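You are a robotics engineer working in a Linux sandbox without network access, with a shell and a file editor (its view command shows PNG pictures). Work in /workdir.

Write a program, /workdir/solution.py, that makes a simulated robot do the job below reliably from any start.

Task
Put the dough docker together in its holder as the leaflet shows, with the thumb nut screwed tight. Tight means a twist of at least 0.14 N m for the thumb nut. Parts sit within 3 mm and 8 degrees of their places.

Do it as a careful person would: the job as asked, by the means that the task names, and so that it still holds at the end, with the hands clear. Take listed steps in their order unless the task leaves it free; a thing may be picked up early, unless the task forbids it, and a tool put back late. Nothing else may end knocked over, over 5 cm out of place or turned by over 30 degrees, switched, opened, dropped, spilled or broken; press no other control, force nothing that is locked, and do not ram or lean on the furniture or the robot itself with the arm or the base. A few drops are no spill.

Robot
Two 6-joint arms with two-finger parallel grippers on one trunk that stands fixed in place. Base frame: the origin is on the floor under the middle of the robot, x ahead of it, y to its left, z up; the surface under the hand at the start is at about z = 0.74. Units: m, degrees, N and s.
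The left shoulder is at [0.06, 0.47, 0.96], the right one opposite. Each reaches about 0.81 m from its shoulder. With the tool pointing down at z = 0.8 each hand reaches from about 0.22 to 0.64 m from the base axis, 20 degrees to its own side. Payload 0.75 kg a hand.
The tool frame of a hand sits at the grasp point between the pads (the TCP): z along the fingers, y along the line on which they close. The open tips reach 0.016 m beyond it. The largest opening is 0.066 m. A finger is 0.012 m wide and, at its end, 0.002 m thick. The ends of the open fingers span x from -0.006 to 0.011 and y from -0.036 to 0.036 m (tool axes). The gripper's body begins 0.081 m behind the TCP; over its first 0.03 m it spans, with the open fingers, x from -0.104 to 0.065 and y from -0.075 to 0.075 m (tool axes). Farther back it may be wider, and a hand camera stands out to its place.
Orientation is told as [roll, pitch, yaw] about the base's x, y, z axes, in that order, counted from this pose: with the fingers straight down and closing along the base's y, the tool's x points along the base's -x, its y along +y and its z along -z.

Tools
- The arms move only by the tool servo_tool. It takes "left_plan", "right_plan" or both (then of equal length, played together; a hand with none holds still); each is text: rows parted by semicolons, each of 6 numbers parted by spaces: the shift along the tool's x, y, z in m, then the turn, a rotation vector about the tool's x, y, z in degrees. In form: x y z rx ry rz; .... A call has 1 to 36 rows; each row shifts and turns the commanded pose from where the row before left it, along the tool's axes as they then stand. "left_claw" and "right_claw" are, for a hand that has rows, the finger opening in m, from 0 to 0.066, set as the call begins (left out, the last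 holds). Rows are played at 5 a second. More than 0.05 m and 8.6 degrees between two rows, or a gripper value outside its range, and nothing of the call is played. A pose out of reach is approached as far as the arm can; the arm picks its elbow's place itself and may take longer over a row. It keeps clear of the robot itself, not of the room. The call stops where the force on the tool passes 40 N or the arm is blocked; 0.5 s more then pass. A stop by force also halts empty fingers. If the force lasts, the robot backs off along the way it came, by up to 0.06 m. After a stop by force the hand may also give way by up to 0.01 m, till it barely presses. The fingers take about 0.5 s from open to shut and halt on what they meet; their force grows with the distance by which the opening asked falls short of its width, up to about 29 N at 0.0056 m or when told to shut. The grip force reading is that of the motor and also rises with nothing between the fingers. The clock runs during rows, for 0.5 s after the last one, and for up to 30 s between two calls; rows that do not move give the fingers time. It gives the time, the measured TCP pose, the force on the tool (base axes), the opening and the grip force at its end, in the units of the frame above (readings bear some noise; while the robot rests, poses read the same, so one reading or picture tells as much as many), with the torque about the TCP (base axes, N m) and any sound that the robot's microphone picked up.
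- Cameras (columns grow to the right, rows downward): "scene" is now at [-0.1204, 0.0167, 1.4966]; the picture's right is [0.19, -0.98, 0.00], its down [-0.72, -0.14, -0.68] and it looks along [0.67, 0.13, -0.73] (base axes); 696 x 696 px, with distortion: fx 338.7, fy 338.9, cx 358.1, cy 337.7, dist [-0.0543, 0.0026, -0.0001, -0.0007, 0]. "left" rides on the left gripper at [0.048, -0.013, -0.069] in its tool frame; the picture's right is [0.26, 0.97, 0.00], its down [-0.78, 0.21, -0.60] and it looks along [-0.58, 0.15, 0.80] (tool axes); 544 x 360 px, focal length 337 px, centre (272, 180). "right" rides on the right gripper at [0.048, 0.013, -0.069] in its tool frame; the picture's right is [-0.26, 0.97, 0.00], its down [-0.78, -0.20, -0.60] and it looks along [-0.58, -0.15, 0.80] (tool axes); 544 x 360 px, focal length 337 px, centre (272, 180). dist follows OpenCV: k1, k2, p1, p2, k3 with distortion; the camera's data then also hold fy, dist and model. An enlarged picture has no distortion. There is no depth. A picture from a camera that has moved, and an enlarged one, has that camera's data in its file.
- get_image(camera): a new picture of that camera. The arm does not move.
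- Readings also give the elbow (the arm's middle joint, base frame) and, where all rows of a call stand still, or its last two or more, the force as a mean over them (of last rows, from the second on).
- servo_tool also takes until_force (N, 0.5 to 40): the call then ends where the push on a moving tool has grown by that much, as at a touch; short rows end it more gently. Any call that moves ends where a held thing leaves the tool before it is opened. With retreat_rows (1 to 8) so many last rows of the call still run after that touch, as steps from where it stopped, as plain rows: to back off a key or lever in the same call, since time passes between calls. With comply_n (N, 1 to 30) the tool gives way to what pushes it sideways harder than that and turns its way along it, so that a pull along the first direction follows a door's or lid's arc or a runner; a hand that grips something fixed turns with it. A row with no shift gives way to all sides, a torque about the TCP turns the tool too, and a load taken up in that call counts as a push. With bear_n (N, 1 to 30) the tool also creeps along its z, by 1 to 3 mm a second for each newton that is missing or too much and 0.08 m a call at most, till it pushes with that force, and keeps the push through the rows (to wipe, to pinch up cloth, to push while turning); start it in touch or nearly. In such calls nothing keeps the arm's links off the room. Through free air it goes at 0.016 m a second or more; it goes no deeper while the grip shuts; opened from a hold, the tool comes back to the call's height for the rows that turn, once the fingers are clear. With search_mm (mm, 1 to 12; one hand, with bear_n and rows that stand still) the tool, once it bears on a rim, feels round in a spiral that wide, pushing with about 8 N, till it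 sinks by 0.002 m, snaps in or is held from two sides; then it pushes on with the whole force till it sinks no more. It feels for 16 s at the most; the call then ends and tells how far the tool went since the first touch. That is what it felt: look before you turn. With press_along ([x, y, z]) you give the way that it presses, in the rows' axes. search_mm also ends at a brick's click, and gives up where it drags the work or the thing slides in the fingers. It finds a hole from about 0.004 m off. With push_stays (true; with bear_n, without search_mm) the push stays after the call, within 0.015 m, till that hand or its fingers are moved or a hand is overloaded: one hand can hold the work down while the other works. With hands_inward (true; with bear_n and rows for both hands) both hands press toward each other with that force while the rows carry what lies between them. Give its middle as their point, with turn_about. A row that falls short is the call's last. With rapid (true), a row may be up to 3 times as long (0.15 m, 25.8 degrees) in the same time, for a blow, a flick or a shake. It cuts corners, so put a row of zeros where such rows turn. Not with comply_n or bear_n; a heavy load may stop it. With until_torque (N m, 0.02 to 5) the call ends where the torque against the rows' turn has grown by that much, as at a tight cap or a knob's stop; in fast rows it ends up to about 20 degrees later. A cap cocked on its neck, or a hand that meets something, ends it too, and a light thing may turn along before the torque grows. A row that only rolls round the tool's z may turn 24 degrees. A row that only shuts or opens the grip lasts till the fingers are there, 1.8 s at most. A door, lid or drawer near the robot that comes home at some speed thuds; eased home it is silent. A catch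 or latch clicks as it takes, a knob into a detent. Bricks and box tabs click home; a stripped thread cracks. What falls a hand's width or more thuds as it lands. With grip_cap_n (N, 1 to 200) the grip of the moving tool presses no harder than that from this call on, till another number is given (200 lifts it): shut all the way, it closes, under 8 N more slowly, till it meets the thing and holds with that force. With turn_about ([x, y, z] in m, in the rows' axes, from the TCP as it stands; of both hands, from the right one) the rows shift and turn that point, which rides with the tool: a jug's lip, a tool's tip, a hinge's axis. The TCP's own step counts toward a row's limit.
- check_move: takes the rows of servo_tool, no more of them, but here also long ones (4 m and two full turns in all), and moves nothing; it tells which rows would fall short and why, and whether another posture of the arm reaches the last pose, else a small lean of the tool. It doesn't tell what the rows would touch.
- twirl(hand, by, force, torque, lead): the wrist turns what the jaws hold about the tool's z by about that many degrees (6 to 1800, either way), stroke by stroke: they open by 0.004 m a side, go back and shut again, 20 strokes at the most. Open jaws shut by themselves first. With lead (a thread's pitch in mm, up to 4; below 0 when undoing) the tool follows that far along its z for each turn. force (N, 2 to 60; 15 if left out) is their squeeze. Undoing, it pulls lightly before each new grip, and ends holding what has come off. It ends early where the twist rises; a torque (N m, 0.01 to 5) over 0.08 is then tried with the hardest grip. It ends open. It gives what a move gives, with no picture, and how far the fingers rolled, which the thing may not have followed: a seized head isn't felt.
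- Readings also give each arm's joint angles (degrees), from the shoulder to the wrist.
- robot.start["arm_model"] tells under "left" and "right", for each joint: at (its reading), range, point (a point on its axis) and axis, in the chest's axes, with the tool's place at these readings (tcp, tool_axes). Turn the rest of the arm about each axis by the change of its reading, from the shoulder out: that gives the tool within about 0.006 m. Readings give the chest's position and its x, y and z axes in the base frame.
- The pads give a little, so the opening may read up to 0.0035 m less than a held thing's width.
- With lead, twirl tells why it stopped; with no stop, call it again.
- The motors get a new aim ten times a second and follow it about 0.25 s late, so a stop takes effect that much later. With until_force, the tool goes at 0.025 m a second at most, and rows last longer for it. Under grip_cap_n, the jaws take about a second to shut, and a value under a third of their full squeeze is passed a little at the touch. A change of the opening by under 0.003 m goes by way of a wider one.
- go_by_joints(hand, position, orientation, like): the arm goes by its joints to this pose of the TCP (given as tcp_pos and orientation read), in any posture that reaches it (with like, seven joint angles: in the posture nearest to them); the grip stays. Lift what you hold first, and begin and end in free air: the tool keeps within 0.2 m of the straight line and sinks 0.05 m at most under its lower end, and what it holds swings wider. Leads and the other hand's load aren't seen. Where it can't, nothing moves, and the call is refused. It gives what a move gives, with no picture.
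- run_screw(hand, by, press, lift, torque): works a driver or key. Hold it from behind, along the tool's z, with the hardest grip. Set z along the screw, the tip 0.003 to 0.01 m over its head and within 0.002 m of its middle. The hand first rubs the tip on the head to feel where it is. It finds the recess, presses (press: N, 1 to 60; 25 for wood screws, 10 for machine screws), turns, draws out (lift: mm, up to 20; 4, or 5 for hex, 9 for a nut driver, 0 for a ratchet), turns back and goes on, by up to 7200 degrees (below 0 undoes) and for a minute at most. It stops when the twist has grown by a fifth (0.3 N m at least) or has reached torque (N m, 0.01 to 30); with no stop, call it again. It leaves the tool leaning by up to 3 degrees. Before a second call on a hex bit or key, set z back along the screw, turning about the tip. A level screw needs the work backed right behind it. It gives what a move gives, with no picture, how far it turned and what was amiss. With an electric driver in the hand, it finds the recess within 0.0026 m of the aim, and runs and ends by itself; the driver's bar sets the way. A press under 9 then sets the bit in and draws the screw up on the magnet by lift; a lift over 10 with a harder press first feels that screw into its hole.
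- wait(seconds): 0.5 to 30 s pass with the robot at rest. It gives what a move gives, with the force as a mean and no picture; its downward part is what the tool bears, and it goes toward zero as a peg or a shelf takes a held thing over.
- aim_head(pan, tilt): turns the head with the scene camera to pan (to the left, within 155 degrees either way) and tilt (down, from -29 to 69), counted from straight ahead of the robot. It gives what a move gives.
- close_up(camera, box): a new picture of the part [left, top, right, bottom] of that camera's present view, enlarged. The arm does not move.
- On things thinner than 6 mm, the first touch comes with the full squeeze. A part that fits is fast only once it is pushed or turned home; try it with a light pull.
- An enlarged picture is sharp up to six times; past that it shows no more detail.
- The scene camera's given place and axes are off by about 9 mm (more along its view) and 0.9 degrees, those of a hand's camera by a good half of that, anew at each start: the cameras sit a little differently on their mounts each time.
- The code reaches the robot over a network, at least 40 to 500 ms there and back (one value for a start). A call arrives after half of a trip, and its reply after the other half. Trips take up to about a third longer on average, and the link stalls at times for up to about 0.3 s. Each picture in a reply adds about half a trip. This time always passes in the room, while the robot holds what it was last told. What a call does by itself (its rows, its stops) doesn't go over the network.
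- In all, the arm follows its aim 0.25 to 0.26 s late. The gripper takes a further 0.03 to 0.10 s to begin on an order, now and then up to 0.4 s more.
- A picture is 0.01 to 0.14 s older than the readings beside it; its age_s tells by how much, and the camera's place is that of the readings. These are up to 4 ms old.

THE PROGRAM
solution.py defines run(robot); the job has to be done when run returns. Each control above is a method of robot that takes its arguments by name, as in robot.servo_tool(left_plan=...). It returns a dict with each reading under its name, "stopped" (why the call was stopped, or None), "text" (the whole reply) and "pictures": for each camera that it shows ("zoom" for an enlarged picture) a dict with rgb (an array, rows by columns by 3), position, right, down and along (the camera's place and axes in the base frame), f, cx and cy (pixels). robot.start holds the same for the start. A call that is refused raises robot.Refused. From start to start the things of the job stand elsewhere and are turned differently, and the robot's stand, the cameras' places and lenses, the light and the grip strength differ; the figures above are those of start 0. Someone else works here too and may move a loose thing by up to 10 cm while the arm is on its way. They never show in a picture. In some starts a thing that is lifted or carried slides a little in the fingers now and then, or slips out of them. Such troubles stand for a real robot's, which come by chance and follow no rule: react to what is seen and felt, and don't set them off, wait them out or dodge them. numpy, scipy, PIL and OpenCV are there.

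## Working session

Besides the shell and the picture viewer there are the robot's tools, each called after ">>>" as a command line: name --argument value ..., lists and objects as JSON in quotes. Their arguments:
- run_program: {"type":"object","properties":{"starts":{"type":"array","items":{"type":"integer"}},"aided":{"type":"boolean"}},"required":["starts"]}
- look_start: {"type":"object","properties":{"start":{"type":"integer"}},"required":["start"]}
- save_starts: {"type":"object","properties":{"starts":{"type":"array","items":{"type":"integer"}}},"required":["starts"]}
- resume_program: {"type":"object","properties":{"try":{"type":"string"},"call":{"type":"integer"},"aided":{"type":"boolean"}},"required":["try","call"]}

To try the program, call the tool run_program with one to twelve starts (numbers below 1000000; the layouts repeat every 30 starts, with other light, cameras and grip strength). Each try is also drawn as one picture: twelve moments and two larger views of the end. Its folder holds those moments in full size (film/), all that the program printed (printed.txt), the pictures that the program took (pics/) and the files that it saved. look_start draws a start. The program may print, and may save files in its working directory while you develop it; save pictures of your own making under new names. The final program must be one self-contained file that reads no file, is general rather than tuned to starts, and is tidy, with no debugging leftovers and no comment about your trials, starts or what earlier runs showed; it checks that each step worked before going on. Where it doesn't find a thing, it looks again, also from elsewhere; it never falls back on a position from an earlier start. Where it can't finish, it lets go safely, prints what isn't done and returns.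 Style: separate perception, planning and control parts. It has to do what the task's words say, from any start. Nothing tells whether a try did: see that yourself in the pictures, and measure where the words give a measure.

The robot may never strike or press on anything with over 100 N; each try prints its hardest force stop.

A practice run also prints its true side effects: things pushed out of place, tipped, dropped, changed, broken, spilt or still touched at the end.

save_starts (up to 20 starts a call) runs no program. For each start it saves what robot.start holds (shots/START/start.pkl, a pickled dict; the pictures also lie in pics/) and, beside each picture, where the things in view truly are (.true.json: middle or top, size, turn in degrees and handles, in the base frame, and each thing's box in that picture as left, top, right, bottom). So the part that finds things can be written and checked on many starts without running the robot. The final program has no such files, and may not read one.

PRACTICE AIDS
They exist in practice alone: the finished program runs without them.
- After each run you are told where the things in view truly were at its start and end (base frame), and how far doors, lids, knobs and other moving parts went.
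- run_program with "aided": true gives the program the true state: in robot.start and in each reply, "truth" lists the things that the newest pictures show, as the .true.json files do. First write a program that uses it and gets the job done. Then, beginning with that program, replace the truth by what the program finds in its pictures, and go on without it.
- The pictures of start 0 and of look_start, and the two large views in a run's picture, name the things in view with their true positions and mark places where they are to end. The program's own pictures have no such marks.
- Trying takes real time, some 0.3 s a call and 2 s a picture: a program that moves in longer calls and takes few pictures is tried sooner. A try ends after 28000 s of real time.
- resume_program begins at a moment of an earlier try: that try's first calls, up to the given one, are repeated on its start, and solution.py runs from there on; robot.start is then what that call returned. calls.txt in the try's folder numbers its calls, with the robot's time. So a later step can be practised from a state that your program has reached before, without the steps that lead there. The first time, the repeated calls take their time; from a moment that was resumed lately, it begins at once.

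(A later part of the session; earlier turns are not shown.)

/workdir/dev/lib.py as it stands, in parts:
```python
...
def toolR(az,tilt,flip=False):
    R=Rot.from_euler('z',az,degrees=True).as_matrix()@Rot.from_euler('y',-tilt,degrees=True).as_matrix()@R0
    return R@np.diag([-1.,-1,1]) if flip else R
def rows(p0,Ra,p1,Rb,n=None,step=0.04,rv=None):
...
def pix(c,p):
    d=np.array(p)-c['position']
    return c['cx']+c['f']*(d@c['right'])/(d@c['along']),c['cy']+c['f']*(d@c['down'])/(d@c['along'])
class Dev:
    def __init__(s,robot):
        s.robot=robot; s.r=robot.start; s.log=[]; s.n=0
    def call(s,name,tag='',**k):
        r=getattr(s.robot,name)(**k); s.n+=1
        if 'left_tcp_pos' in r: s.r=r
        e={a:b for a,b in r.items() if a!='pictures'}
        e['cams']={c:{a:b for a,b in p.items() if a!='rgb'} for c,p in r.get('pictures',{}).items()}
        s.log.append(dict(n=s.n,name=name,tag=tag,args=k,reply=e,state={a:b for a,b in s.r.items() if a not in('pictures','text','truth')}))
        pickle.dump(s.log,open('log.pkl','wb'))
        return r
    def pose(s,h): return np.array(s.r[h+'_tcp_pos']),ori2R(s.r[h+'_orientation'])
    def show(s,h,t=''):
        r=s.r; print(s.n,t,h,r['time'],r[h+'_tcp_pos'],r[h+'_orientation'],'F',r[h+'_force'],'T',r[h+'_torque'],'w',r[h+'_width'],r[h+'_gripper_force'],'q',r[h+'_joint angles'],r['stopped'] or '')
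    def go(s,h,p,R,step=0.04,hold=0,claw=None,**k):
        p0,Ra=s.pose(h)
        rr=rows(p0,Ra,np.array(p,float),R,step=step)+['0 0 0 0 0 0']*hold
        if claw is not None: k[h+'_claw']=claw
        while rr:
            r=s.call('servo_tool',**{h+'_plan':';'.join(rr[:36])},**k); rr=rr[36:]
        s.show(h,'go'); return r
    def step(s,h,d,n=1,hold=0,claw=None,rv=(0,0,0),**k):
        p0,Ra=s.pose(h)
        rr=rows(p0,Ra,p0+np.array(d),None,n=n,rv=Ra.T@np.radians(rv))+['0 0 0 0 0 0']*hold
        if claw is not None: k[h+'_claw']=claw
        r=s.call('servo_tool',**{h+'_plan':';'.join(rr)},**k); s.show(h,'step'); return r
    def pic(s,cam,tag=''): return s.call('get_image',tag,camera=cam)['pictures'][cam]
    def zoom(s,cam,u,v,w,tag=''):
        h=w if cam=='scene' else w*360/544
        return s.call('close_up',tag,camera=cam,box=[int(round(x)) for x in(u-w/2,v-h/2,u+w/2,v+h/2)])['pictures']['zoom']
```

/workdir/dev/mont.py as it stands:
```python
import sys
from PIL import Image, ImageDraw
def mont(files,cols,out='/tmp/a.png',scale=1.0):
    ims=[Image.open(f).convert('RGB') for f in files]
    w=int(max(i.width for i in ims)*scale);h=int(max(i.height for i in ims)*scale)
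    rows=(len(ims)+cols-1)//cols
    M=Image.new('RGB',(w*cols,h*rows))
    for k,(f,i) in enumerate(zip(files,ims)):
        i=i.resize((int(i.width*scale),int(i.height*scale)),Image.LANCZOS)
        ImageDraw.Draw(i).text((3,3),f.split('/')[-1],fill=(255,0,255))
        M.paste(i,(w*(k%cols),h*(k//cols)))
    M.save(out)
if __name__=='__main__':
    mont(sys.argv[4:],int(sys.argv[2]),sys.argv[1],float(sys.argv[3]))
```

View /tmp/a.png

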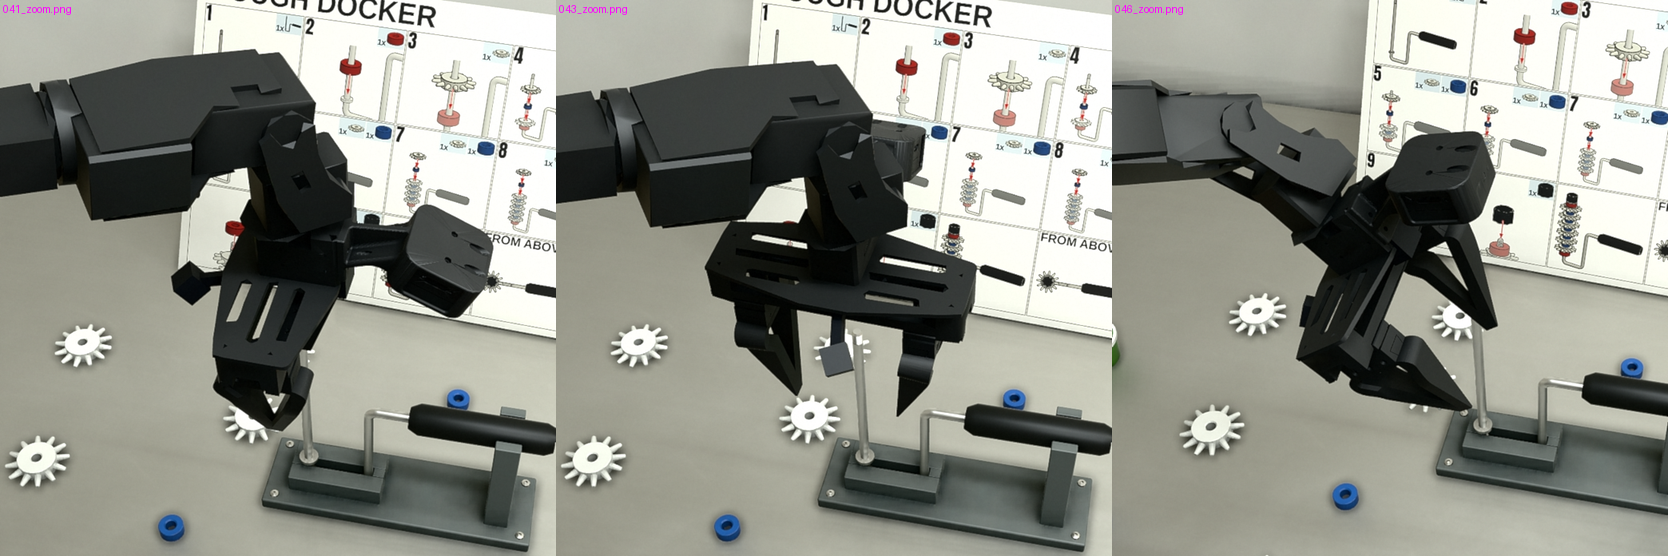

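View /tmp/b.png

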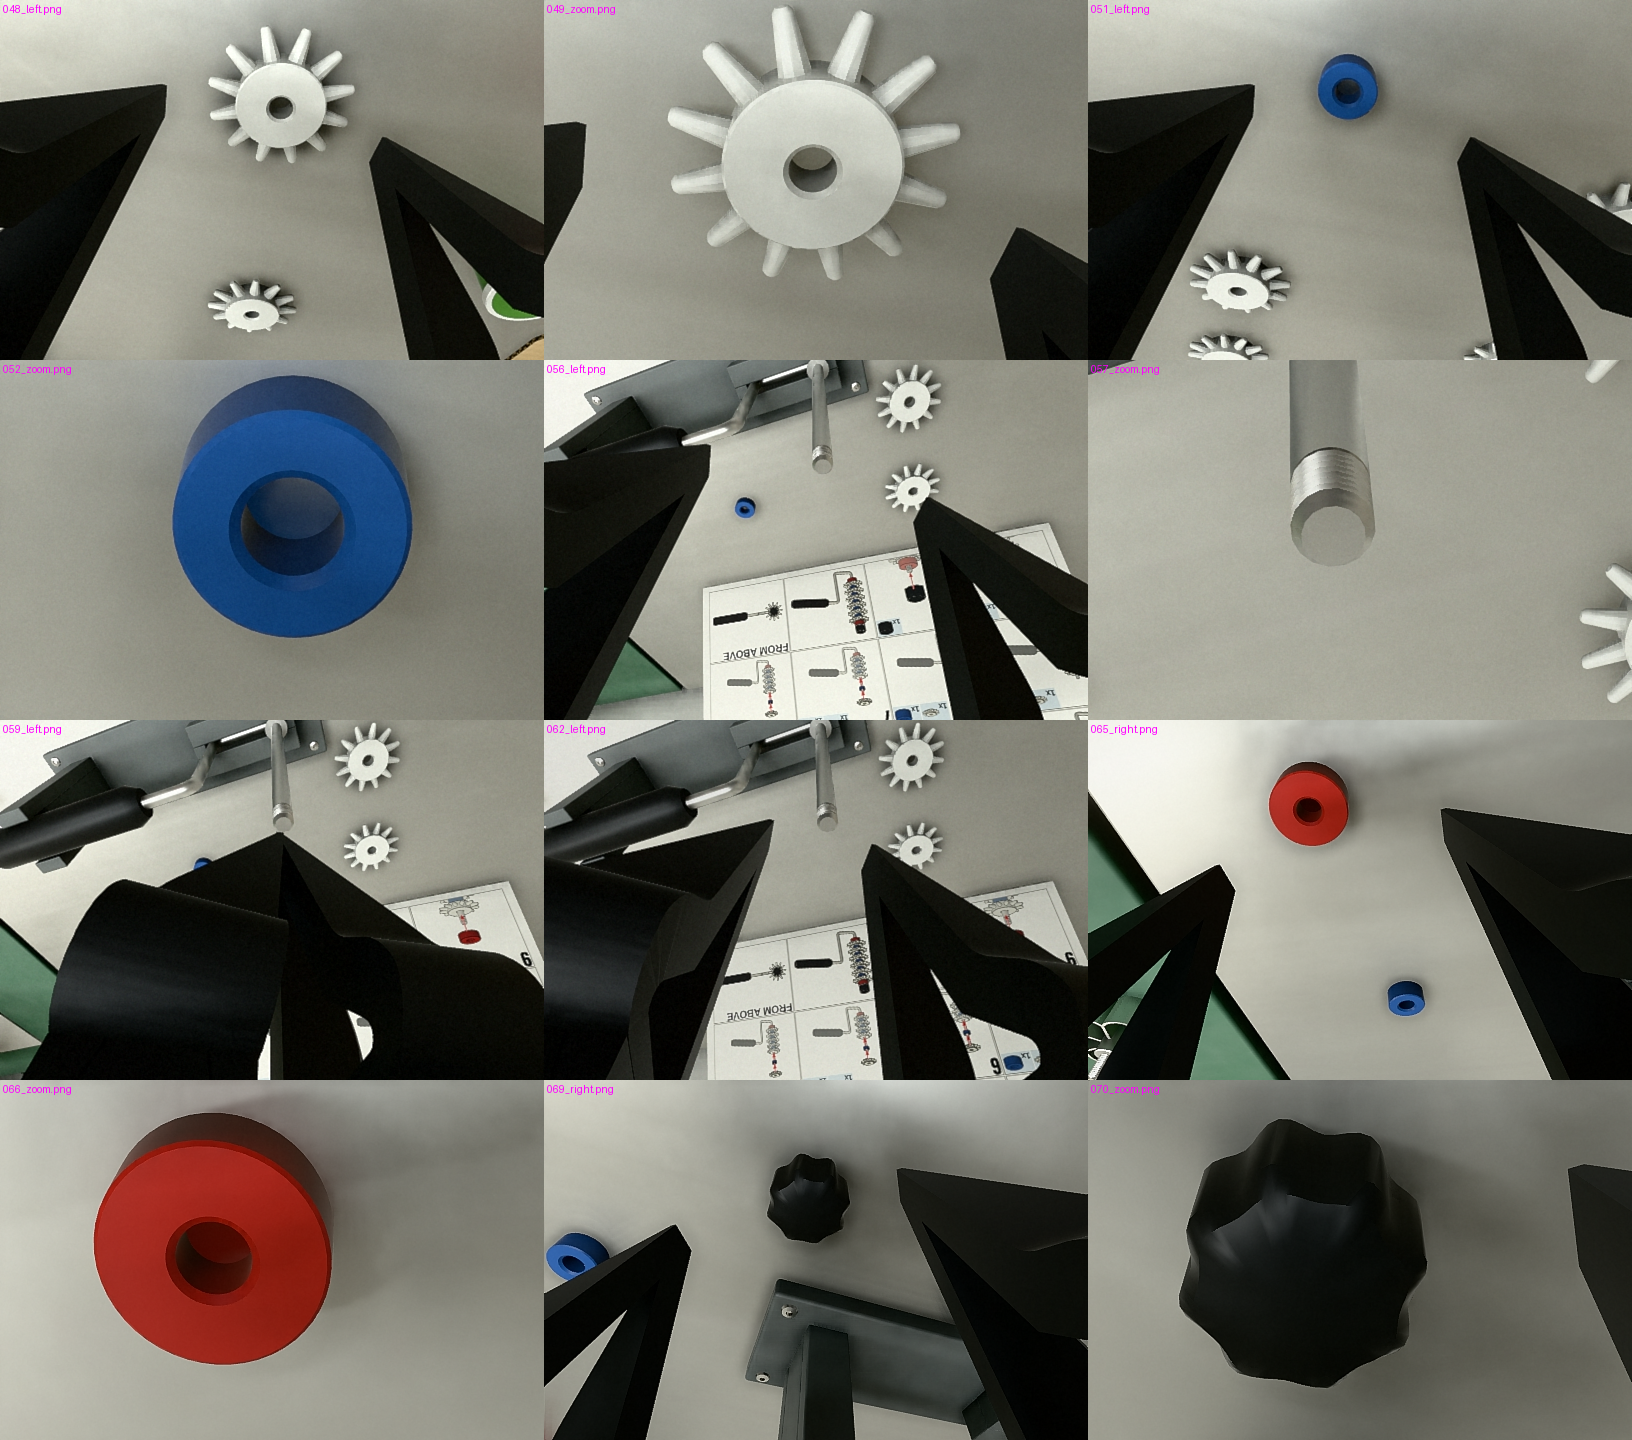

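```bash
cd /workdir
python3 - <<'E'
import pickle
L=pickle.load(open('/workdir/runs/003_start0/log.pkl','rb'))
for e in L:
    if e['n'] in (43,50):
        print(e['reply']['truth'])
E
python3 - <<'E'
import re
s=open('/workdir/dev/lib.py').read()
s=s.replace("s.robot=robot; s.r=robot.start; s.log=[]; s.n=0","s.robot=robot; s.r=robot.start; s.log=[]; s.n=0\n        s.cmd={h:s.pose(h) for h in('left','right')}")
s=s.replace("""        p0,Ra=s.pose(h)
        rr=rows(p0,Ra,np.array(p,float),R,step=step)+['0 0 0 0 0 0']*hold
""","""        p0,Ra=s.cmd[h]; s.cmd[h]=(np.array(p,float),R)
        rr=rows(p0,Ra,np.array(p,float),R,step=step)+['0 0 0 0 0 0']*hold
""")
s=s.replace("""        p0,Ra=s.pose(h)
        rr=rows(p0,Ra,p0+np.array(d)""","""        p0,Ra=s.cmd[h]; s.cmd[h]=(p0+np.array(d),Rot.from_rotvec(np.radians(rv)).as_matrix()@Ra)
        rr=rows(p0,Ra,p0+np.array(d)""")
s=s.replace("        pickle.dump(s.log,open('log.pkl','wb'))\n","        for c,p in r.get('pictures',{}).items(): cv2.imwrite('n%03d.png'%s.n,p['rgb'][...,::-1])\n        s.log[-1]['cmd']=dict(s.cmd)\n        pickle.dump(s.log,open('log.pkl','wb'))\n")
open('/workdir/dev/lib.py','w').write(s)
E
cat > dev/e2.py <<'E'
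def run(robot):
    d=Dev(robot)
    T=robot.start['truth']
    T=T['things'] if isinstance(T,dict) else T
    fr=[t for t in T if t['name']=='docker frame'][0]
    ax=np.array([fr['centre'][0],fr['centre'][1]+0.1,0.933])
    d.go('right',[.3,-.4,1.05],toolR(0,0))
    d.go('left',[.33,.3,1.0],toolR(0,0))
    d.go('left',[.33,.3,.83],toolR(0,0))
    for w in [.066,.05,.035,.02,.008]:
        d.step('left',[0,0,0],hold=2,claw=w); d.pic('left','finger')
    d.step('left',[0,0,.17],n=5,claw=.066)
    P=ax+[0.02,-.03,.12]
    d.go('left',P,toolR(-20,0),hold=2); d.pic('left','hyst')
    for dv in np.vstack([np.eye(3),-np.eye(3)]):
        d.go('left',P+dv*.02,toolR(-20,0),hold=2); d.pic('left','hyst')
        d.go('left',P,toolR(-20,0),hold=2); d.pic('left','hyst')
    for dv in np.vstack([np.eye(3),-np.eye(3)]):
        d.go('left',P,Rot.from_rotvec(dv*.14).as_matrix()@toolR(-20,0),hold=2); d.pic('left','hyst')
        d.go('left',P,toolR(-20,0),hold=2); d.pic('left','hyst')
    for az,tilt,off in [(-40,15,[-.02,0,.08]),(-40,-15,[0.02,-.02,.08]),(20,0,[0,-.02,.08]),(-80,0,[0,-.08,.08]),(-130,0,[-.02,-.05,.08]),(-170,0,[-.04,-.03,.08]),(-190,-20,[-.02,-.03,.08])]:
        d.go('left',ax+off,toolR(az,tilt),hold=2); d.pic('left','pose')
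E
cat dev/lib.py dev/e2.py > solution.py
```

```text
[{'name': 'end bush', 'centre': [0.599, -0.159, 0.745], 'size': [0.028, 0.027, 0.011], 'yaw': 2.0, 'tilt': 0, 'foot_top_z': [0.74, 0.751]}, {'name': 'pin wheel', 'centre': [0.222, 0.221, 0.746], 'size': [0.056, 0.056, 0.012], 'yaw': -2.0, 'tilt': 0, 'foot_top_z': [0.74, 0.752]}, {'name': 'wheel spacer', 'centre': [0.269, 0.471, 0.745], 'size': [0.021, 0.02, 0.01], 'yaw': 8.0, 'tilt': 0, 'foot_top_z': [0.74, 0.75]}, {'name': 'pin wheel', 'centre': [0.369, 0.412, 0.746], 'size': [0.056, 0.056, 0.012], 'yaw': 83.0, 'tilt': 0, 'foot_top_z': [0.74, 0.752]}, {'name': 'wheel spacer', 'centre': [0.327, 0.273, 0.745], 'size': [0.021, 0.02, 0.01], 'yaw': -48.0, 'tilt': 0, 'foot_top_z': [0.74, 0.75]}, {'name': 'pin wheel', 'centre': [0.453, 0.236, 0.746], 'size': [0.056, 0.056, 0.012], 'yaw': 40.0, 'tilt': 0, 'foot_top_z': [0.74, 0.752]}, {'name': 'wheel spacer', 'centre': [0.38, -0.11, 0.745], 'size': [0.021, 0.02, 0.01], 'yaw': 77.0, 'tilt': 0, 'foot_top_z': [0.74, 0.75]}, {'name': 'pin wheel', 'centre': [0.509, 0.425, 0.746], 'size': [0.056, 0.056, 0.012], 'yaw': -175.0, 'tilt': 0, 'foot_top_z': [0.74, 0.752]}, {'name': 'wheel spacer', 'centre': [0.267, 0.095, 0.745], 'size': [0.021, 0.02, 0.01], 'yaw': -99.0, 'tilt': 0, 'foot_top_z': [0.74, 0.75]}, {'name': 'wheel spacer', 'centre': [0.513, 0.055, 0.745], 'size': [0.021, 0.02, 0.01], 'yaw': 0.0, 'tilt': 0, 'foot_top_z': [0.74, 0.75]}, {'name': 'pin wheel', 'centre': [0.233, 0.309, 0.746], 'size': [0.056, 0.056, 0.012], 'yaw': -74.0, 'tilt': 0, 'foot_top_z': [0.74, 0.752]}, {'name': 'end bush', 'centre': [0.255, -0.132, 0.745], 'size': [0.028, 0.027, 0.011], 'yaw': -15.0, 'tilt': 0, 'foot_top_z': [0.74, 0.751]}, {'name': 'thumb nut', 'centre': [0.319, -0.024, 0.75], 'size': [0.03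, 0.029, 0.02], 'yaw': -105.0, 'tilt': 0, 'foot_top_z': [0.74, 0.76]}, {'name': 'tomato dip', 'centre': [0.34, 0.555, 0.755], 'size': [0.049, 0.049, 0.03], 'yaw': -90.0, 'tilt': 0, 'foot_top_z': [0.74, 0.77]}, {'name': 'herb dip', 'centre': [0.43, 0.555, 0.755], 'size': [0.049, 0.049, 0.03], 'yaw': -90.0, 'tilt': 0, 'foot_top_z': [0.74, 0.77]}, {'name': 'pizza box right side', 'centre': [0.356, 0.643, 0.741], 'moves': 'turns', 'axis': [-1.0, 0.0, 0.0], 'pivot': [0.356, 0.664, 0.741], 'now': 0.0, 'shut_open': [90.0, 0.0]}]
[{'name': 'end bush', 'centre': [0.599, -0.159, 0.745], 'size': [0.028, 0.027, 0.011], 'yaw': 2.0, 'tilt': 0, 'foot_top_z': [0.74, 0.751]}, {'name': 'pin wheel', 'centre': [0.222, 0.221, 0.746], 'size': [0.056, 0.056, 0.012], 'yaw': -2.0, 'tilt': 0, 'foot_top_z': [0.74, 0.752]}, {'name': 'wheel spacer', 'centre': [0.269, 0.471, 0.745], 'size': [0.021, 0.02, 0.01], 'yaw': 8.0, 'tilt': 0, 'foot_top_z': [0.74, 0.75]}, {'name': 'pin wheel', 'centre': [0.369, 0.412, 0.746], 'size': [0.056, 0.056, 0.012], 'yaw': 83.0, 'tilt': 0, 'foot_top_z': [0.74, 0.752]}, {'name': 'wheel spacer', 'centre': [0.327, 0.273, 0.745], 'size': [0.021, 0.02, 0.01], 'yaw': -48.0, 'tilt': 0, 'foot_top_z': [0.74, 0.75]}, {'name': 'pin wheel', 'centre': [0.453, 0.236, 0.746], 'size': [0.056, 0.056, 0.012], 'yaw': 40.0, 'tilt': 0, 'foot_top_z': [0.74, 0.752]}, {'name': 'wheel spacer', 'centre': [0.38, -0.11, 0.745], 'size': [0.021, 0.02, 0.01], 'yaw': 77.0, 'tilt': 0, 'foot_top_z': [0.74, 0.75]}, {'name': 'pin wheel', 'centre': [0.509, 0.425, 0.746], 'size': [0.056, 0.056, 0.012], 'yaw': -175.0, 'tilt': 0, 'foot_top_z': [0.74, 0.752]}, {'name': 'wheel spacer', 'centre': [0.267, 0.095, 0.745], 'size': [0.021, 0.02, 0.01], 'yaw': -99.0, 'tilt': 0, 'foot_top_z': [0.74, 0.75]}, {'name': 'pin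 wheel', 'centre': [0.542, 0.229, 0.746], 'size': [0.056, 0.056, 0.012], 'yaw': 96.0, 'tilt': 0, 'foot_top_z': [0.74, 0.752]}, {'name': 'wheel spacer', 'centre': [0.513, 0.055, 0.745], 'size': [0.021, 0.02, 0.01], 'yaw': 0.0, 'tilt': 0, 'foot_top_z': [0.74, 0.75]}, {'name': 'pin wheel', 'centre': [0.233, 0.309, 0.746], 'size': [0.056, 0.056, 0.012], 'yaw': -74.0, 'tilt': 0, 'foot_top_z': [0.74, 0.752]}, {'name': 'end bush', 'centre': [0.255, -0.132, 0.745], 'size': [0.028, 0.027, 0.011], 'yaw': -15.0, 'tilt': 0, 'foot_top_z': [0.74, 0.751]}, {'name': 'thumb nut', 'centre': [0.319, -0.024, 0.75], 'size': [0.03, 0.029, 0.02], 'yaw': -105.0, 'tilt': 0, 'foot_top_z': [0.74, 0.76]}, {'name': 'docker frame', 'centre': [0.4, 0.074, 0.842], 'size': [0.208, 0.026, 0.181], 'yaw': -90.0, 'tilt': 0, 'foot_top_z': [0.752, 0.933]}, {'name': 'heart batter mould', 'centre': [0.287, -0.38, 0.759], 'size': [0.057, 0.053, 0.038], 'yaw': -82.0, 'tilt': 0, 'foot_top_z': [0.74, 0.778]}]
```

>>> run_program --starts '[0]' --aided true

```text
start 0: the program ran to its end; ended at 65 s after 78 calls; force stops 0; side effects: none; picture: runs/004_start0/film.png
truly, at the start (base frame, m): end bush middle [0.599, -0.159, 0.745], turned 2.0 degrees; pin wheel middle [0.222, 0.221, 0.746], turned -2.0 degrees; wheel spacer middle [0.269, 0.471, 0.745], turned 8.0 degrees; pin wheel middle [0.369, 0.412, 0.746], turned 83.0 degrees; wheel spacer middle [0.327, 0.273, 0.745], turned -48.0 degrees; pin wheel middle [0.453, 0.236, 0.746], turned 40.0 degrees; wheel spacer middle [0.38, -0.11, 0.745], turned 77.0 degrees; pin wheel middle [0.509, 0.425, 0.746], turned -175.0 degrees; wheel spacer middle [0.267, 0.095, 0.745], turned -99.0 degrees; pin wheel middle [0.542, 0.229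, 0.746], turned 96.0 degrees; wheel spacer middle [0.513, 0.055, 0.745], turned 0.0 degrees; pin wheel middle [0.233, 0.309, 0.746], turned -74.0 degrees; end bush middle [0.255, -0.132, 0.745], turned -15.0 degrees; thumb nut middle [0.319, -0.024, 0.75], turned -105.0 degrees; docker frame middle [0.4, 0.074, 0.842], turned -90.0 degrees; flower batter mould middle [0.375, -0.29, 0.759], turned -110.0 degrees
truly, at the end (base frame, m): end bush middle [0.599, -0.159, 0.745], turned 2.0 degrees; pin wheel middle [0.222, 0.221, 0.746], turned -2.0 degrees; wheel spacer middle [0.269, 0.471, 0.745], turned 8.0 degrees; pin wheel middle [0.369, 0.412, 0.746], turned 83.0 degrees; wheel spacer middle [0.327, 0.273, 0.745], turned -48.0 degrees; pin wheel middle [0.453, 0.236, 0.746], turned 40.0 degrees; wheel spacer middle [0.38, -0.11, 0.745], turned 77.0 degrees; pin wheel middle [0.509, 0.425, 0.746], turned -175.0 degrees; wheel spacer middle [0.267, 0.095, 0.745], turned -99.0 degrees; pin wheel middle [0.542, 0.229, 0.746], turned 96.0 degrees; wheel spacer middle [0.513, 0.055, 0.745], turned 0.0 degrees; pin wheel middle [0.233, 0.309, 0.746], turned -74.0 degrees; end bush middle [0.255, -0.132, 0.745], turned -15.0 degrees; thumb nut middle [0.319, -0.024, 0.75], turned -105.0 degrees; docker frame middle [0.4, 0.074, 0.842], turned -90.0 degrees; heart batter mould middle [0.287, -0.38, 0.759], turned -82.0 degrees
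 -20.1] F [5.1, -5.1, 1.4] T [0.01, 0.04, -0.01] w 0.0659 0.1 q [41.9, 29.2, 0.0, 51.8, 0.3, 100.6, 21.8] 
49 go left 38.1 [0.4228, 0.1425, 1.0404] [0.5, 1.5, -12.2] F [1.1, -0.8, -0.3] T [-0.05, -0.02, 0.0] w 0.0659 0.1 q [41.9, 29.1, 0.0, 51.8, 0.3, 100.6, 29.8] 
51 go left 39.6 [0.4228, 0.1424, 1.041] [0.3, 1.5, -19.6] F [4.0, -1.8, 0.1] T [0.0, -0.01, 0.01] w 0.0659 0.2 q [42.0, 29.1, 0.0, 51.8, 0.3, 100.6, 22.3] 
53 go left 41.0 [0.4217, 0.1413, 1.0394] [-6.9, -1.2, -19.7] F [5.0, -4.1, 2.4] T [0.11, 0.07, -0.01] w 0.0659 0.0 q [39.8, 24.2, 0.0, 60.4, 6.1, 91.9, 20.4] 
55 go left 42.5 [0.4192, 0.1451, 1.0546] [-0.3, -0.2, -20.1] F [-5.3, 4.9, -2.4] T [-0.1, -0.08, 0.0] w 0.0659 0.0 q [42.0, 26.8, 0.0, 52.9, 0.2, 100.0, 21.9] 
57 go left 44.0 [0.4227, 0.141, 1.0398] [3.4, -5.9, -20.3] F [5.3, -5.0, 2.6] T [0.06, 0.04, 0.02] w 0.0659 0.0 q [44.4, 24.0, 0.0, 60.5, -5.5, 91.4, 23.9] 
59 go left 45.4 [0.4182, 0.1431, 1.0545] [-0.1, -0.1, -20.1] F [-4.8, 4.0, -2.9] T [-0.07, -0.09, 0.02] w 0.0659 0.1 q [42.4, 27.1, 0.0, 52.5, 0.0, 100.3, 22.2] 
61 go left 46.9 [0.4195, 0.143, 1.0539] [-0.2, 0.1, -27.9] F [-4.1, 4.3, -3.0] T [-0.1, -0.1, 0.04] w 0.0659 0.1 q [42.2, 27.5, 0.0, 51.9, 0.2, 100.7, 14.3] 
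63 go left 48.3 [0.4194, 0.1428, 1.0538] [-0.3, 0.2, -20.5] F [-0.8, -0.1, -1.1] T [0.07, 0.07, 0.01] w 0.0659 0.1 q [42.2, 27.5, 0.0, 51.9, 0.4, 100.7, 21.7] 
65 go left 50.2 [0.3829, 0.1733, 1.0036] [-0.1, -13.5, -39.7] F [4.4, -2.7, 1.2] T [0.07, 0.06, -0.03] w 0.0659 0.0 q [42.9, 7.2, 0.0, 92.8, -0.7, 66.6, 3.3] 
67 go left 52.1 [0.4203, 0.1524, 1.0141] [-0.1, 14.7, -40.2] F [-6.1, 5.2, -2.6] T [-0.07, -0.06, 0.0] w 0.0659 0.1 q [41.2, 39.2, 0.0, 40.7, 0.4, 114.9, 1.1] 
69 go left 54.7 [0.4037, 0.1523, 1.0012] [1.4, 1.1, 19.8] F [4.3, -3.8, 0.8] T [0.09, 0.12, -0.05] w 0.0659 0.1 q [42.6, 23.5, 0.0, 68.5, 0.4, 89.7, 62.3] 
71 go left 58.4 [0.4012, 0.0953, 1.0141] [-0.1, -0.2, -79.7] F [-5.1, 5.0, -2.3] T [-0.02, -0.08, -0.01] w 0.0659 0.1 q [47.6, 31.7, 0.0, 52.6, 0.2, 95.6, -32.2] 
73 go left 60.8 [0.3808, 0.1212, 1.0021] [-1.5, 0.1, -129.9] F [3.3, -4.0, 0.5] T [-0.04, -0.04, 0.04] w 0.0659 0.1 q [47.4, 24.6, 0.0, 66.6, 0.0, 90.3, -82.6] 
75 go left 63.1 [0.3629, 0.1416, 1.0035] [-1.2, -0.8, -169.8] F [4.6, -4.7, 1.5] T [0.05, 0.02, 0.03] w 0.0659 0.0 q [47.3, 18.7, 0.0, 75.5, 0.0, 87.3, -122.5] 
77 go left 65.0 [0.3814, 0.1423, 1.0029] [-0.8, 18.8, 170.1] F [3.2, -4.2, 0.7] T [0.07, 0.06, 0.03] w 0.0659 0.1 q [51.2, 10.8, 0.0, 89.1, -14.1, 66.9, -134.6]
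```

```bash
cd /workdir; sed -i "s/def show(s,h,t=''):/def show(s,h,t=''):/; s/r=s.r; print(s.n,t,h,r\['time'\]\(.*\))$/r=s.r; print(s.n,t,h,r['time']\1,file=open('trace.txt','a'))/" dev/lib.py; grep -n trace dev/lib.py; r=runs/004_start0; python3 dev/mont.py /tmp/a.png 4 0.7 $r/n005.png $r/n007.png $r/n009.png $r/n011.png $r/n013.png $r/n016.png $r/n066.png $r/n068.png $r/n070.png $r/n072.png $r/n074.png $r/n076.png $r/n078.png; sed -n 9,34p $r/printed.txt | cut -c1-200 | awk '{print $1,$5,$6,$7,$8,$9,$10,$12,$13,$14,$23,$24,$26,$27,$28,$29}'
```

```text
39:        r=s.r; print(s.n,t,h,r['time'],r[h+'_tcp_pos'],r[h+'_orientation'],'F',r[h+'_force'],'T',r[h+'_torque'],'w',r[h+'_width'],r[h+'_gripper_force'],'q',r[h+'_joint angles'],r['stopped'] or '',file=open('trace.txt','a'))
14 [0.3316, 0.3027, 0.9899] [0.3, 1.1, -0.2] [0.5, 0.2, -2.3] [31.4, -5.2, 109.6, 0.3, 76.8, 31.0]
15 [0.4207, 0.1461, 1.0528] [-0.5, -0.1, -19.7] [-4.8, 4.1, -2.7] [41.8, 26.8, 53.3, 0.4, 99.7, 22.1]
17 [0.439, 0.1426, 1.0547] [-0.4, -0.1, -20.0] [-5.0, 4.9, -3.3] [40.7, 31.8, 44.6, 0.4, 103.4, 20.7]
19 [0.4226, 0.1416, 1.0388] [0.3, 1.6, -19.9] [5.4, -5.1, 3.0] [42.0, 29.2, 52.1, 0.4, 100.4, 22.1]
21 [0.4208, 0.1585, 1.0404] [0.2, 1.6, -20.0] [5.8, -4.2, 1.9] [40.6, 25.9, 57.2, 0.4, 98.5, 20.6]
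23 [0.4198, 0.1446, 1.0533] [-0.4, -0.1, -20.0] [-4.3, 4.6, -2.6] [42.0, 27.0, 52.9, 0.4, 99.9, 22.1]
25 [0.4199, 0.1444, 1.0754] [-0.5, -0.1, -20.0] [-5.5, 4.4, -3.7] [42.0, 28.4, 46.2, 0.4, 105.1, 22.1]
27 [0.4215, 0.1426, 1.0458] [0.0, 0.9, -20.0] [4.2, -3.6, 2.8] [42.0, 28.3, 52.1, 0.4, 100.4, 22.1]
29 [0.4029, 0.1425, 1.0389] [0.3, 1.6, -19.9] [5.6, -4.0, 2.0] [43.5, 25.2, 58.6, 0.4, 97.8, 23.6]
31 [0.4201, 0.1436, 1.0526] [-0.4, -0.1, -20.0] [-4.6, 4.5, -3.0] [42.0, 27.1, 52.8, 0.4, 99.9, 22.1]
33 [0.4201, 0.1261, 1.0527] [-0.4, -0.1, -20.0] [-5.0, 5.5, -2.2] [43.5, 30.8, 46.6, 0.4, 102.4, 23.6]
35 [0.4221, 0.1414, 1.0379] [0.3, 1.6, -20.0] [5.5, -4.8, 2.2] [42.1, 29.1, 52.4, 0.4, 100.1, 22.1]
37 [0.4217, 0.1418, 1.018] [0.3, 1.6, -20.0] [5.0, -5.4, 1.5] [42.1, 28.3, 57.5, 0.4, 95.8, 22.1]
39 [0.4208, 0.1428, 1.0406] [0.1, 1.3, -20.0] [-1.7, 1.1, -2.2] [42.0, 28.3, 53.1, 0.4, 99.8, 22.1]
41 [0.4201, 0.1442, 1.0539] [6.9, 2.7, -19.8] [-5.8, 5.9, -3.7] [44.3, 32.8, 43.3, -5.5, 109.2, 22.6]
43 [0.4224, 0.1413, 1.0393] [0.7, 1.5, -20.1] [5.9, -6.0, 2.5] [42.2, 29.3, 51.7, -0.1, 100.7, 22.0]
45 [0.4191, 0.143, 1.0546] [-3.0, 7.4, -20.3] [-6.4, 3.4, -3.0] [40.1, 33.6, 41.9, 5.7, 110.4, 21.7]
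47 [0.4229, 0.1425, 1.0401] [0.3, 1.6, -20.1] [5.1, -5.1, 1.4] [41.9, 29.2, 51.8, 0.3, 100.6, 21.8]
49 [0.4228, 0.1425, 1.0404] [0.5, 1.5, -12.2] [1.1, -0.8, -0.3] [41.9, 29.1, 51.8, 0.3, 100.6, 29.8]
51 [0.4228, 0.1424, 1.041] [0.3, 1.5, -19.6] [4.0, -1.8, 0.1] [42.0, 29.1, 51.8, 0.3, 100.6, 22.3]
53 [0.4217, 0.1413, 1.0394] [-6.9, -1.2, -19.7] [5.0, -4.1, 2.4] [39.8, 24.2, 60.4, 6.1, 91.9, 20.4]
55 [0.4192, 0.1451, 1.0546] [-0.3, -0.2, -20.1] [-5.3, 4.9, -2.4] [42.0, 26.8, 52.9, 0.2, 100.0, 21.9]
57 [0.4227, 0.141, 1.0398] [3.4, -5.9, -20.3] [5.3, -5.0, 2.6] [44.4, 24.0, 60.5, -5.5, 91.4, 23.9]
59 [0.4182, 0.1431, 1.0545] [-0.1, -0.1, -20.1] [-4.8, 4.0, -2.9] [42.4, 27.1, 52.5, 0.0, 100.3, 22.2]
61 [0.4195, 0.143, 1.0539] [-0.2, 0.1, -27.9] [-4.1, 4.3, -3.0] [42.2, 27.5, 51.9, 0.2, 100.7, 14.3]
63 [0.4194, 0.1428, 1.0538] [-0.3, 0.2, -20.5] [-0.8, -0.1, -1.1] [42.2, 27.5, 51.9, 0.4, 100.7, 21.7]
```

View /tmp/a.png

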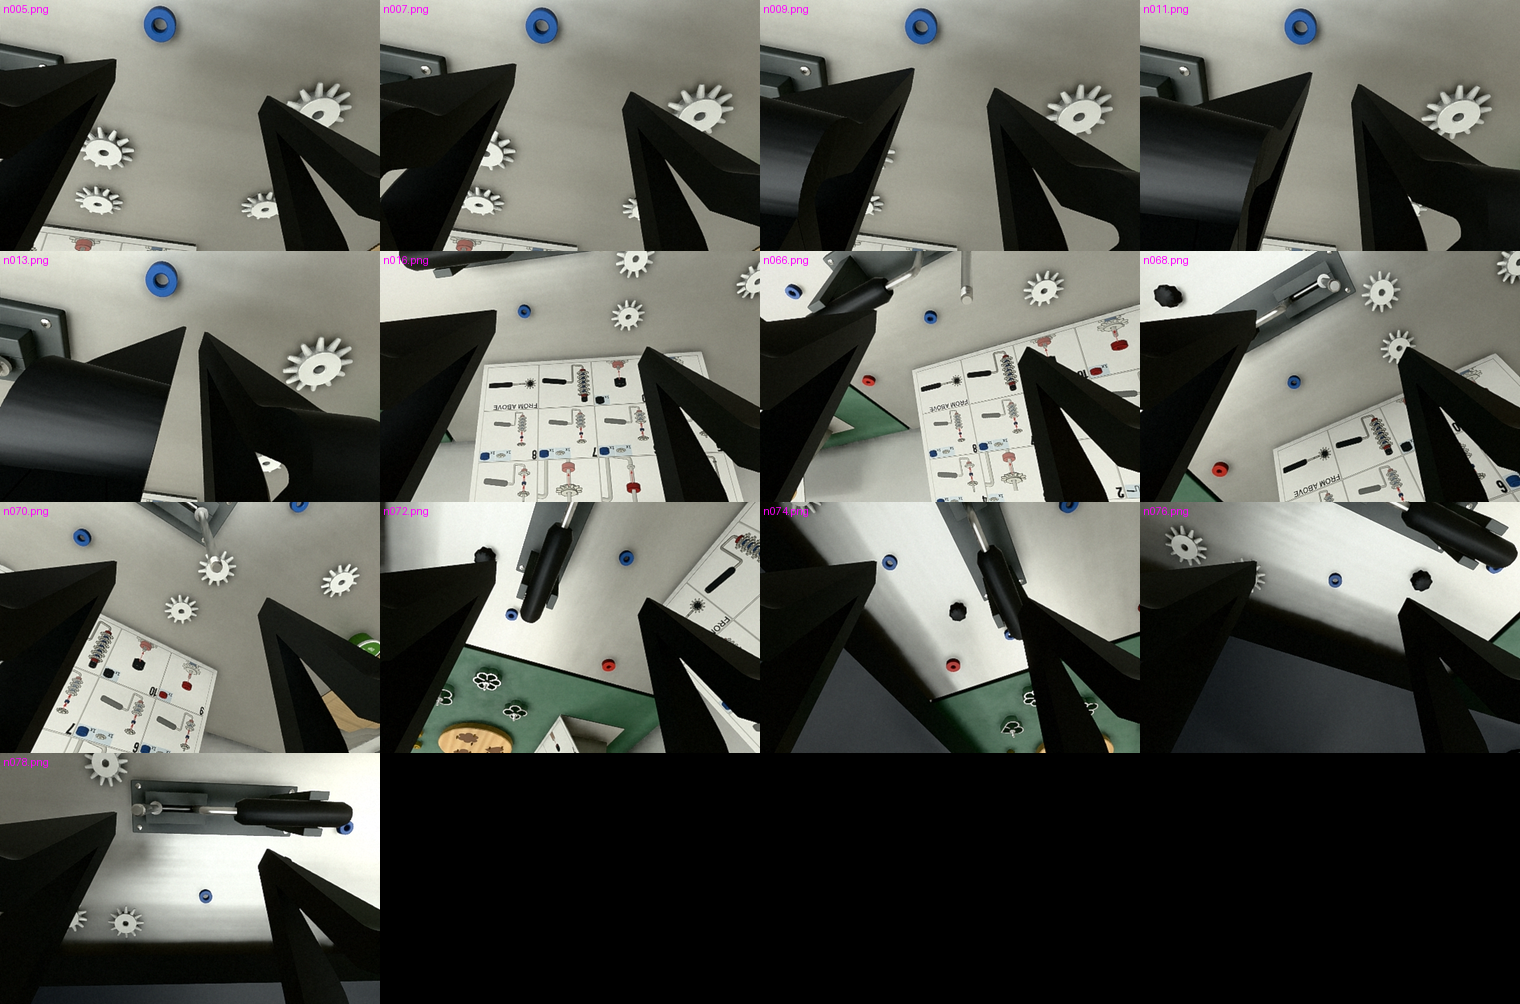

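```bash
cd /workdir; cat > dev/ba.py <<'E'
import sys; sys.path.insert(0,'dev')
from lib import *
from scipy.optimize import least_squares
from scipy.sparse import lil_matrix
run=sys.argv[1]
L=[e for e in pickle.load(open(run+'/log.pkl','rb')) if e['tag']=='hyst']
ims=[cv2.imread(f"{run}/n{e['n']:03d}.png",0) for e in L]
cams=[e['reply']['cams']['left'] for e in L]
Rs=[Rot.from_matrix(np.array([c['right'],c['down'],c['along']]).T).as_matrix() for c in cams]; Ps=[c['position'] for c in cams]
f=cams[0]['f']
dark=np.max(ims,axis=0)<45
mask=(cv2.dilate(dark.astype(np.uint8),np.ones((21,21)))==0)
sift=cv2.SIFT_create(contrastThreshold=0.02)
K=[sift.detectAndCompute(cv2.resize(i,None,fx=2,fy=2,interpolation=cv2.INTER_CUBIC),cv2.resize(mask.astype(np.uint8),None,fx=2,fy=2)) for i in ims]
pts=[(np.array([k.pt for k in kk[0]])+.5)/2-.5 for kk in K]
tr={i:{0:pts[0][i]} for i in range(len(pts[0]))}
bf=cv2.BFMatcher()
for j in range(1,len(L)):
    m=[a for a,b in bf.knnMatch(K[0][1],K[j][1],k=2) if a.distance<.7*b.distance]
    A=pts[0][[a.queryIdx for a in m]];B=pts[j][[a.trainIdx for a in m]]
    H,inl=cv2.findHomography(A,B,cv2.RANSAC,6)
    for a,ok in zip(m,inl.ravel()):
        if ok: tr[a.queryIdx][j]=pts[j][a.trainIdx]
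tr=[t for t in tr.values() if len(t)>=18]
print(len(tr))
def ray(j,u): return Rs[j]@np.array([(u[0]-272)/f,(u[1]-180)/f,1])
X=np.array([Ps[0]+ray(0,t[0])*.33 for t in tr])
obs=np.array([(i,j,*u) for i,t in enumerate(tr) for j,u in t.items()]); I=obs[:,0].astype(int);J=obs[:,1].astype(int)
n=len(L);Ra=np.array(Rs);Pa=np.array(Ps)
def res(x):
    d=x[:6*n].reshape(n,6);Xp=x[6*n:].reshape(-1,3)
    R=Rot.from_rotvec(d[:,3:]).as_matrix()@Ra
    q=np.einsum('nij,ni->nj',R[J],Xp[I]-(Pa+d[:,:3])[J])
    e=(f*q[:,:2]/q[:,2:]+[272,180]-obs[:,2:]).ravel()
    return np.r_[e/.15,(d/[.003,.003,.003,.01,.01,.01]).ravel()]
S=lil_matrix((2*len(obs)+6*n,6*n+X.size),dtype=int)
for k in range(len(obs)):
    S[2*k:2*k+2,6*J[k]:6*J[k]+6]=1;S[2*k:2*k+2,6*n+3*I[k]:6*n+3*I[k]+3]=1
for k in range(6*n): S[2*len(obs)+k,k]=1
x=np.r_[np.zeros(6*n),X.ravel()]
from scipy.optimize._numdiff import approx_derivative,group_columns
from scipy.sparse.linalg import spsolve
from scipy.sparse import diags
g=group_columns(S)
for it in range(25):
    r=res(x);w=1/np.sqrt(1+(r/(2 if it>4 else 50))**2);w[-6*n:]=1
    Jm=diags(w)@approx_derivative(res,x,sparsity=(S,g),abs_step=1e-7,method='2-point')
    x=x-spsolve((Jm.T@Jm+diags(np.full(len(x),1.))).tocsc(),Jm.T@(w*r))
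print('med px',np.median(abs(r))*.15)
d=x[:6*n].reshape(n,6)
for j,e in enumerate(L):
    tcp=np.array(e['state']['left_tcp_pos'])
    print(e['n'],np.round((d[j,:3]+np.cross(d[j,3:],tcp-Pa[j]))*1000,1),np.round(np.degrees(d[j,3:]),2),tcp,e['state']['left_joint angles'])
E
python3 dev/ba.py runs/004_start0
```

```text
58
med px 0.07981821535511813
16 [ 0.3 -0.   0.2] [0.06 0.03 0.01] [0.4207 0.1461 1.0528] [41.8, 26.8, 0.0, 53.3, 0.4, 99.7, 22.1]
18 [ 0.6  0.9 -0.2] [0.02 0.11 0.02] [0.439  0.1426 1.0547] [40.7, 31.8, 0.0, 44.6, 0.4, 103.4, 20.7]
20 [-0.  -0.4  0.4] [0.01 0.05 0.01] [0.4226 0.1416 1.0388] [42.0, 29.2, 0.0, 52.1, 0.4, 100.4, 22.1]
22 [-0.6 -0.4 -0. ] [ 0.05 -0.   -0.03] [0.4208 0.1585 1.0404] [40.6, 25.9, 0.0, 57.2, 0.4, 98.5, 20.6]
24 [1.3 0.5 0.5] [-0.04  0.18 -0.06] [0.4198 0.1446 1.0533] [42.0, 27.0, 0.0, 52.9, 0.4, 99.9, 22.1]
26 [ 0.3  0.1 -0.5] [ 0.03 -0.04  0.08] [0.4199 0.1444 1.0754] [42.0, 28.4, 0.0, 46.2, 0.4, 105.1, 22.1]
28 [0.  0.2 0.1] [-0.02  0.02 -0.01] [0.4215 0.1426 1.0458] [42.0, 28.3, 0.0, 52.1, 0.4, 100.4, 22.1]
30 [-0.4 -0.9  0.2] [-0.03 -0.09  0.02] [0.4029 0.1425 1.0389] [43.5, 25.2, 0.0, 58.6, 0.4, 97.8, 23.6]
32 [-0.2 -0.5  0.3] [ 0.08 -0.02  0.08] [0.4201 0.1436 1.0526] [42.0, 27.1, 0.0, 52.8, 0.4, 99.9, 22.1]
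34 [1.7 0.7 0.3] [-0.06  0.17 -0.01] [0.4201 0.1261 1.0527] [43.5, 30.8, 0.0, 46.6, 0.4, 102.4, 23.6]
36 [-0.5 -0.  -0.4] [-0.05 -0.13 -0.02] [0.4221 0.1414 1.0379] [42.1, 29.1, 0.0, 52.4, 0.4, 100.1, 22.1]
38 [-1.4 -0.2 -0.3] [-0.04 -0.15 -0.01] [0.4217 0.1418 1.018 ] [42.1, 28.3, 0.0, 57.5, 0.4, 95.8, 22.1]
40 [-0.3 -0.5 -0.1] [ 0.02 -0.05  0.02] [0.4208 0.1428 1.0406] [42.0, 28.3, 0.0, 53.1, 0.4, 99.8, 22.1]
42 [-0.4  1.1 -1.1] [-0.21  0.09 -0.3 ] [0.4201 0.1442 1.0539] [44.3, 32.8, 0.0, 43.3, -5.5, 109.2, 22.6]
44 [-0.3 -0.8  0.2] [ 0.03 -0.02  0.06] [0.4224 0.1413 1.0393] [42.2, 29.3, 0.0, 51.7, -0.1, 100.7, 22.0]
46 [ 0.9 -0.2 -0.4] [-0.2   0.    0.11] [0.4191 0.143  1.0546] [40.1, 33.6, 0.0, 41.9, 5.7, 110.4, 21.7]
48 [-0.6 -0.2 -0. ] [-0.   -0.06 -0.04] [0.4229 0.1425 1.0401] [41.9, 29.2, 0.0, 51.8, 0.3, 100.6, 21.8]
50 [-0.6 -0.4 -0.5] [ 0.07 -0.07  0.02] [0.4228 0.1425 1.0404] [41.9, 29.1, 0.0, 51.8, 0.3, 100.6, 29.8]
52 [0.3 0.6 0.6] [-0.07  0.12 -0.13] [0.4228 0.1424 1.041 ] [42.0, 29.1, 0.0, 51.8, 0.3, 100.6, 22.3]
54 [ 0.2 -0.6  1.1] [ 0.18 -0.1   0.25] [0.4217 0.1413 1.0394] [39.8, 24.2, 0.0, 60.4, 6.1, 91.9, 20.4]
56 [ 0.3 -0.3 -0. ] [0.05 0.03 0.05] [0.4192 0.1451 1.0546] [42.0, 26.8, 0.0, 52.9, 0.2, 100.0, 21.9]
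58 [-0.8 -0.7  0.5] [0.37 0.02 0.02] [0.4227 0.141  1.0398] [44.4, 24.0, 0.0, 60.5, -5.5, 91.4, 23.9]
60 [0.2 0.7 0.1] [-0.08  0.03 -0.07] [0.4182 0.1431 1.0545] [42.4, 27.1, 0.0, 52.5, 0.0, 100.3, 22.2]
62 [-0.1  1.  -0.5] [-0.09 -0.15 -0.08] [0.4195 0.143  1.0539] [42.2, 27.5, 0.0, 51.9, 0.2, 100.7, 14.3]
64 [ 0.1  0.2 -0.4] [-0.04 -0.06 -0.03] [0.4194 0.1428 1.0538] [42.2, 27.5, 0.0, 51.9, 0.4, 100.7, 21.7]
```

```bash
cd /workdir; cat > dev/e3.py <<'E'
def run(robot):
    d=Dev(robot)
    d.go('right',[.3,-.4,1.05],toolR(0,0))
    d.call('aim_head',pan=12,tilt=25)
    c=d.pic('scene')
    P=np.array([.36,.14,1.25])
    v=P-c['position']; v/=np.linalg.norm(v)
    z=np.array([0.25,-1,0]); z-=v*(z@v); z/=np.linalg.norm(z)
    R=np.array([-v,np.cross(z,-v),z]).T
    d.go('left',P,toolR(-40,50))
    for a in [0,45,90,135,180,270]:
        Rr=R@Rot.from_euler('z',a if a<200 else a-360,degrees=True).as_matrix()
        if a==270: d.go('left',P,R@Rot.from_euler('z',45,degrees=True).as_matrix())
        d.go('left',P,Rr,hold=2)
        u,w=pix(c,P-z*.1); d.zoom('scene',u,w,240,'grip')
E
cat dev/lib.py dev/e3.py > solution.py
python3 - <<'E'
import cv2,numpy as np
r='/workdir/runs/004_start0/'
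o=[]
for n,(a,b) in zip([5,9,13],[(165,383),(218,335),(263,293)]):
    im=cv2.imread(r+'n%03d.png'%n)
    g=(255*(im/255.)**.5).astype(np.uint8)
    o.append(np.vstack([cv2.resize(g[70:150,a-60:a+20],None,fx=6,fy=6,interpolation=cv2.INTER_CUBIC),cv2.resize(g[110:190,b-30:b+50],None,fx=6,fy=6,interpolation=cv2.INTER_CUBIC)]))
cv2.imwrite('/tmp/a.png',np.hstack(o))
E
```

```text
(no output)
```

>>> run_program --starts '[0]' --aided true

```text
start 0: the program ran to its end; ended at 27 s after 17 calls; force stops 0; side effects: none; picture: runs/005_start0/film.png
truly, at the start (base frame, m): end bush middle [0.599, -0.159, 0.745], turned 2.0 degrees; pin wheel middle [0.222, 0.221, 0.746], turned -2.0 degrees; wheel spacer middle [0.269, 0.471, 0.745], turned 8.0 degrees; pin wheel middle [0.369, 0.412, 0.746], turned 83.0 degrees; wheel spacer middle [0.327, 0.273, 0.745], turned -48.0 degrees; pin wheel middle [0.453, 0.236, 0.746], turned 40.0 degrees; wheel spacer middle [0.38, -0.11, 0.745], turned 77.0 degrees; pin wheel middle [0.509, 0.425, 0.746], turned -175.0 degrees; wheel spacer middle [0.267, 0.095, 0.745], turned -99.0 degrees; pin wheel middle [0.542, 0.229, 0.746], turned 96.0 degrees; wheel spacer middle [0.513, 0.055, 0.745], turned 0.0 degrees; pin wheel middle [0.233, 0.309, 0.746], turned -74.0 degrees; end bush middle [0.255, -0.132, 0.745], turned -15.0 degrees; thumb nut middle [0.319, -0.024, 0.75], turned -105.0 degrees; docker frame middle [0.4, 0.074, 0.842], turned -90.0 degrees; flower batter mould middle [0.375, -0.29, 0.759], turned -110.0 degrees
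truly, at the end (base frame, m): end bush middle [0.599, -0.159, 0.745], turned 2.0 degrees; pin wheel middle [0.222, 0.221, 0.746], turned -2.0 degrees; wheel spacer middle [0.269, 0.471, 0.745], turned 8.0 degrees; pin wheel middle [0.369, 0.412, 0.746], turned 83.0 degrees; wheel spacer middle [0.327, 0.273, 0.745], turned -48.0 degrees; pin wheel middle [0.453, 0.236, 0.746], turned 40.0 degrees; wheel spacer middle [0.38, -0.11, 0.745], turned 77.0 degrees; pin wheel middle [0.509, 0.425, 0.746], turned -175.0 degrees; wheel spacer middle [0.267, 0.095, 0.745], turned -99.0 degrees; pin wheel middle [0.542, 0.229, 0.746], turned 96.0 degrees; wheel spacer middle [0.513, 0.055, 0.745], turned 0.0 degrees; pin wheel middle [0.233, 0.309, 0.746], turned -74.0 degrees; end bush middle [0.255, -0.132, 0.745], turned -15.0 degrees; thumb nut middle [0.319, -0.024, 0.75], turned -105.0 degrees; heart batter mould middle [0.287, -0.38, 0.759], turned -82.0 degrees; flower batter mould middle [0.375, -0.29, 0.759], turned -110.0 degrees
```

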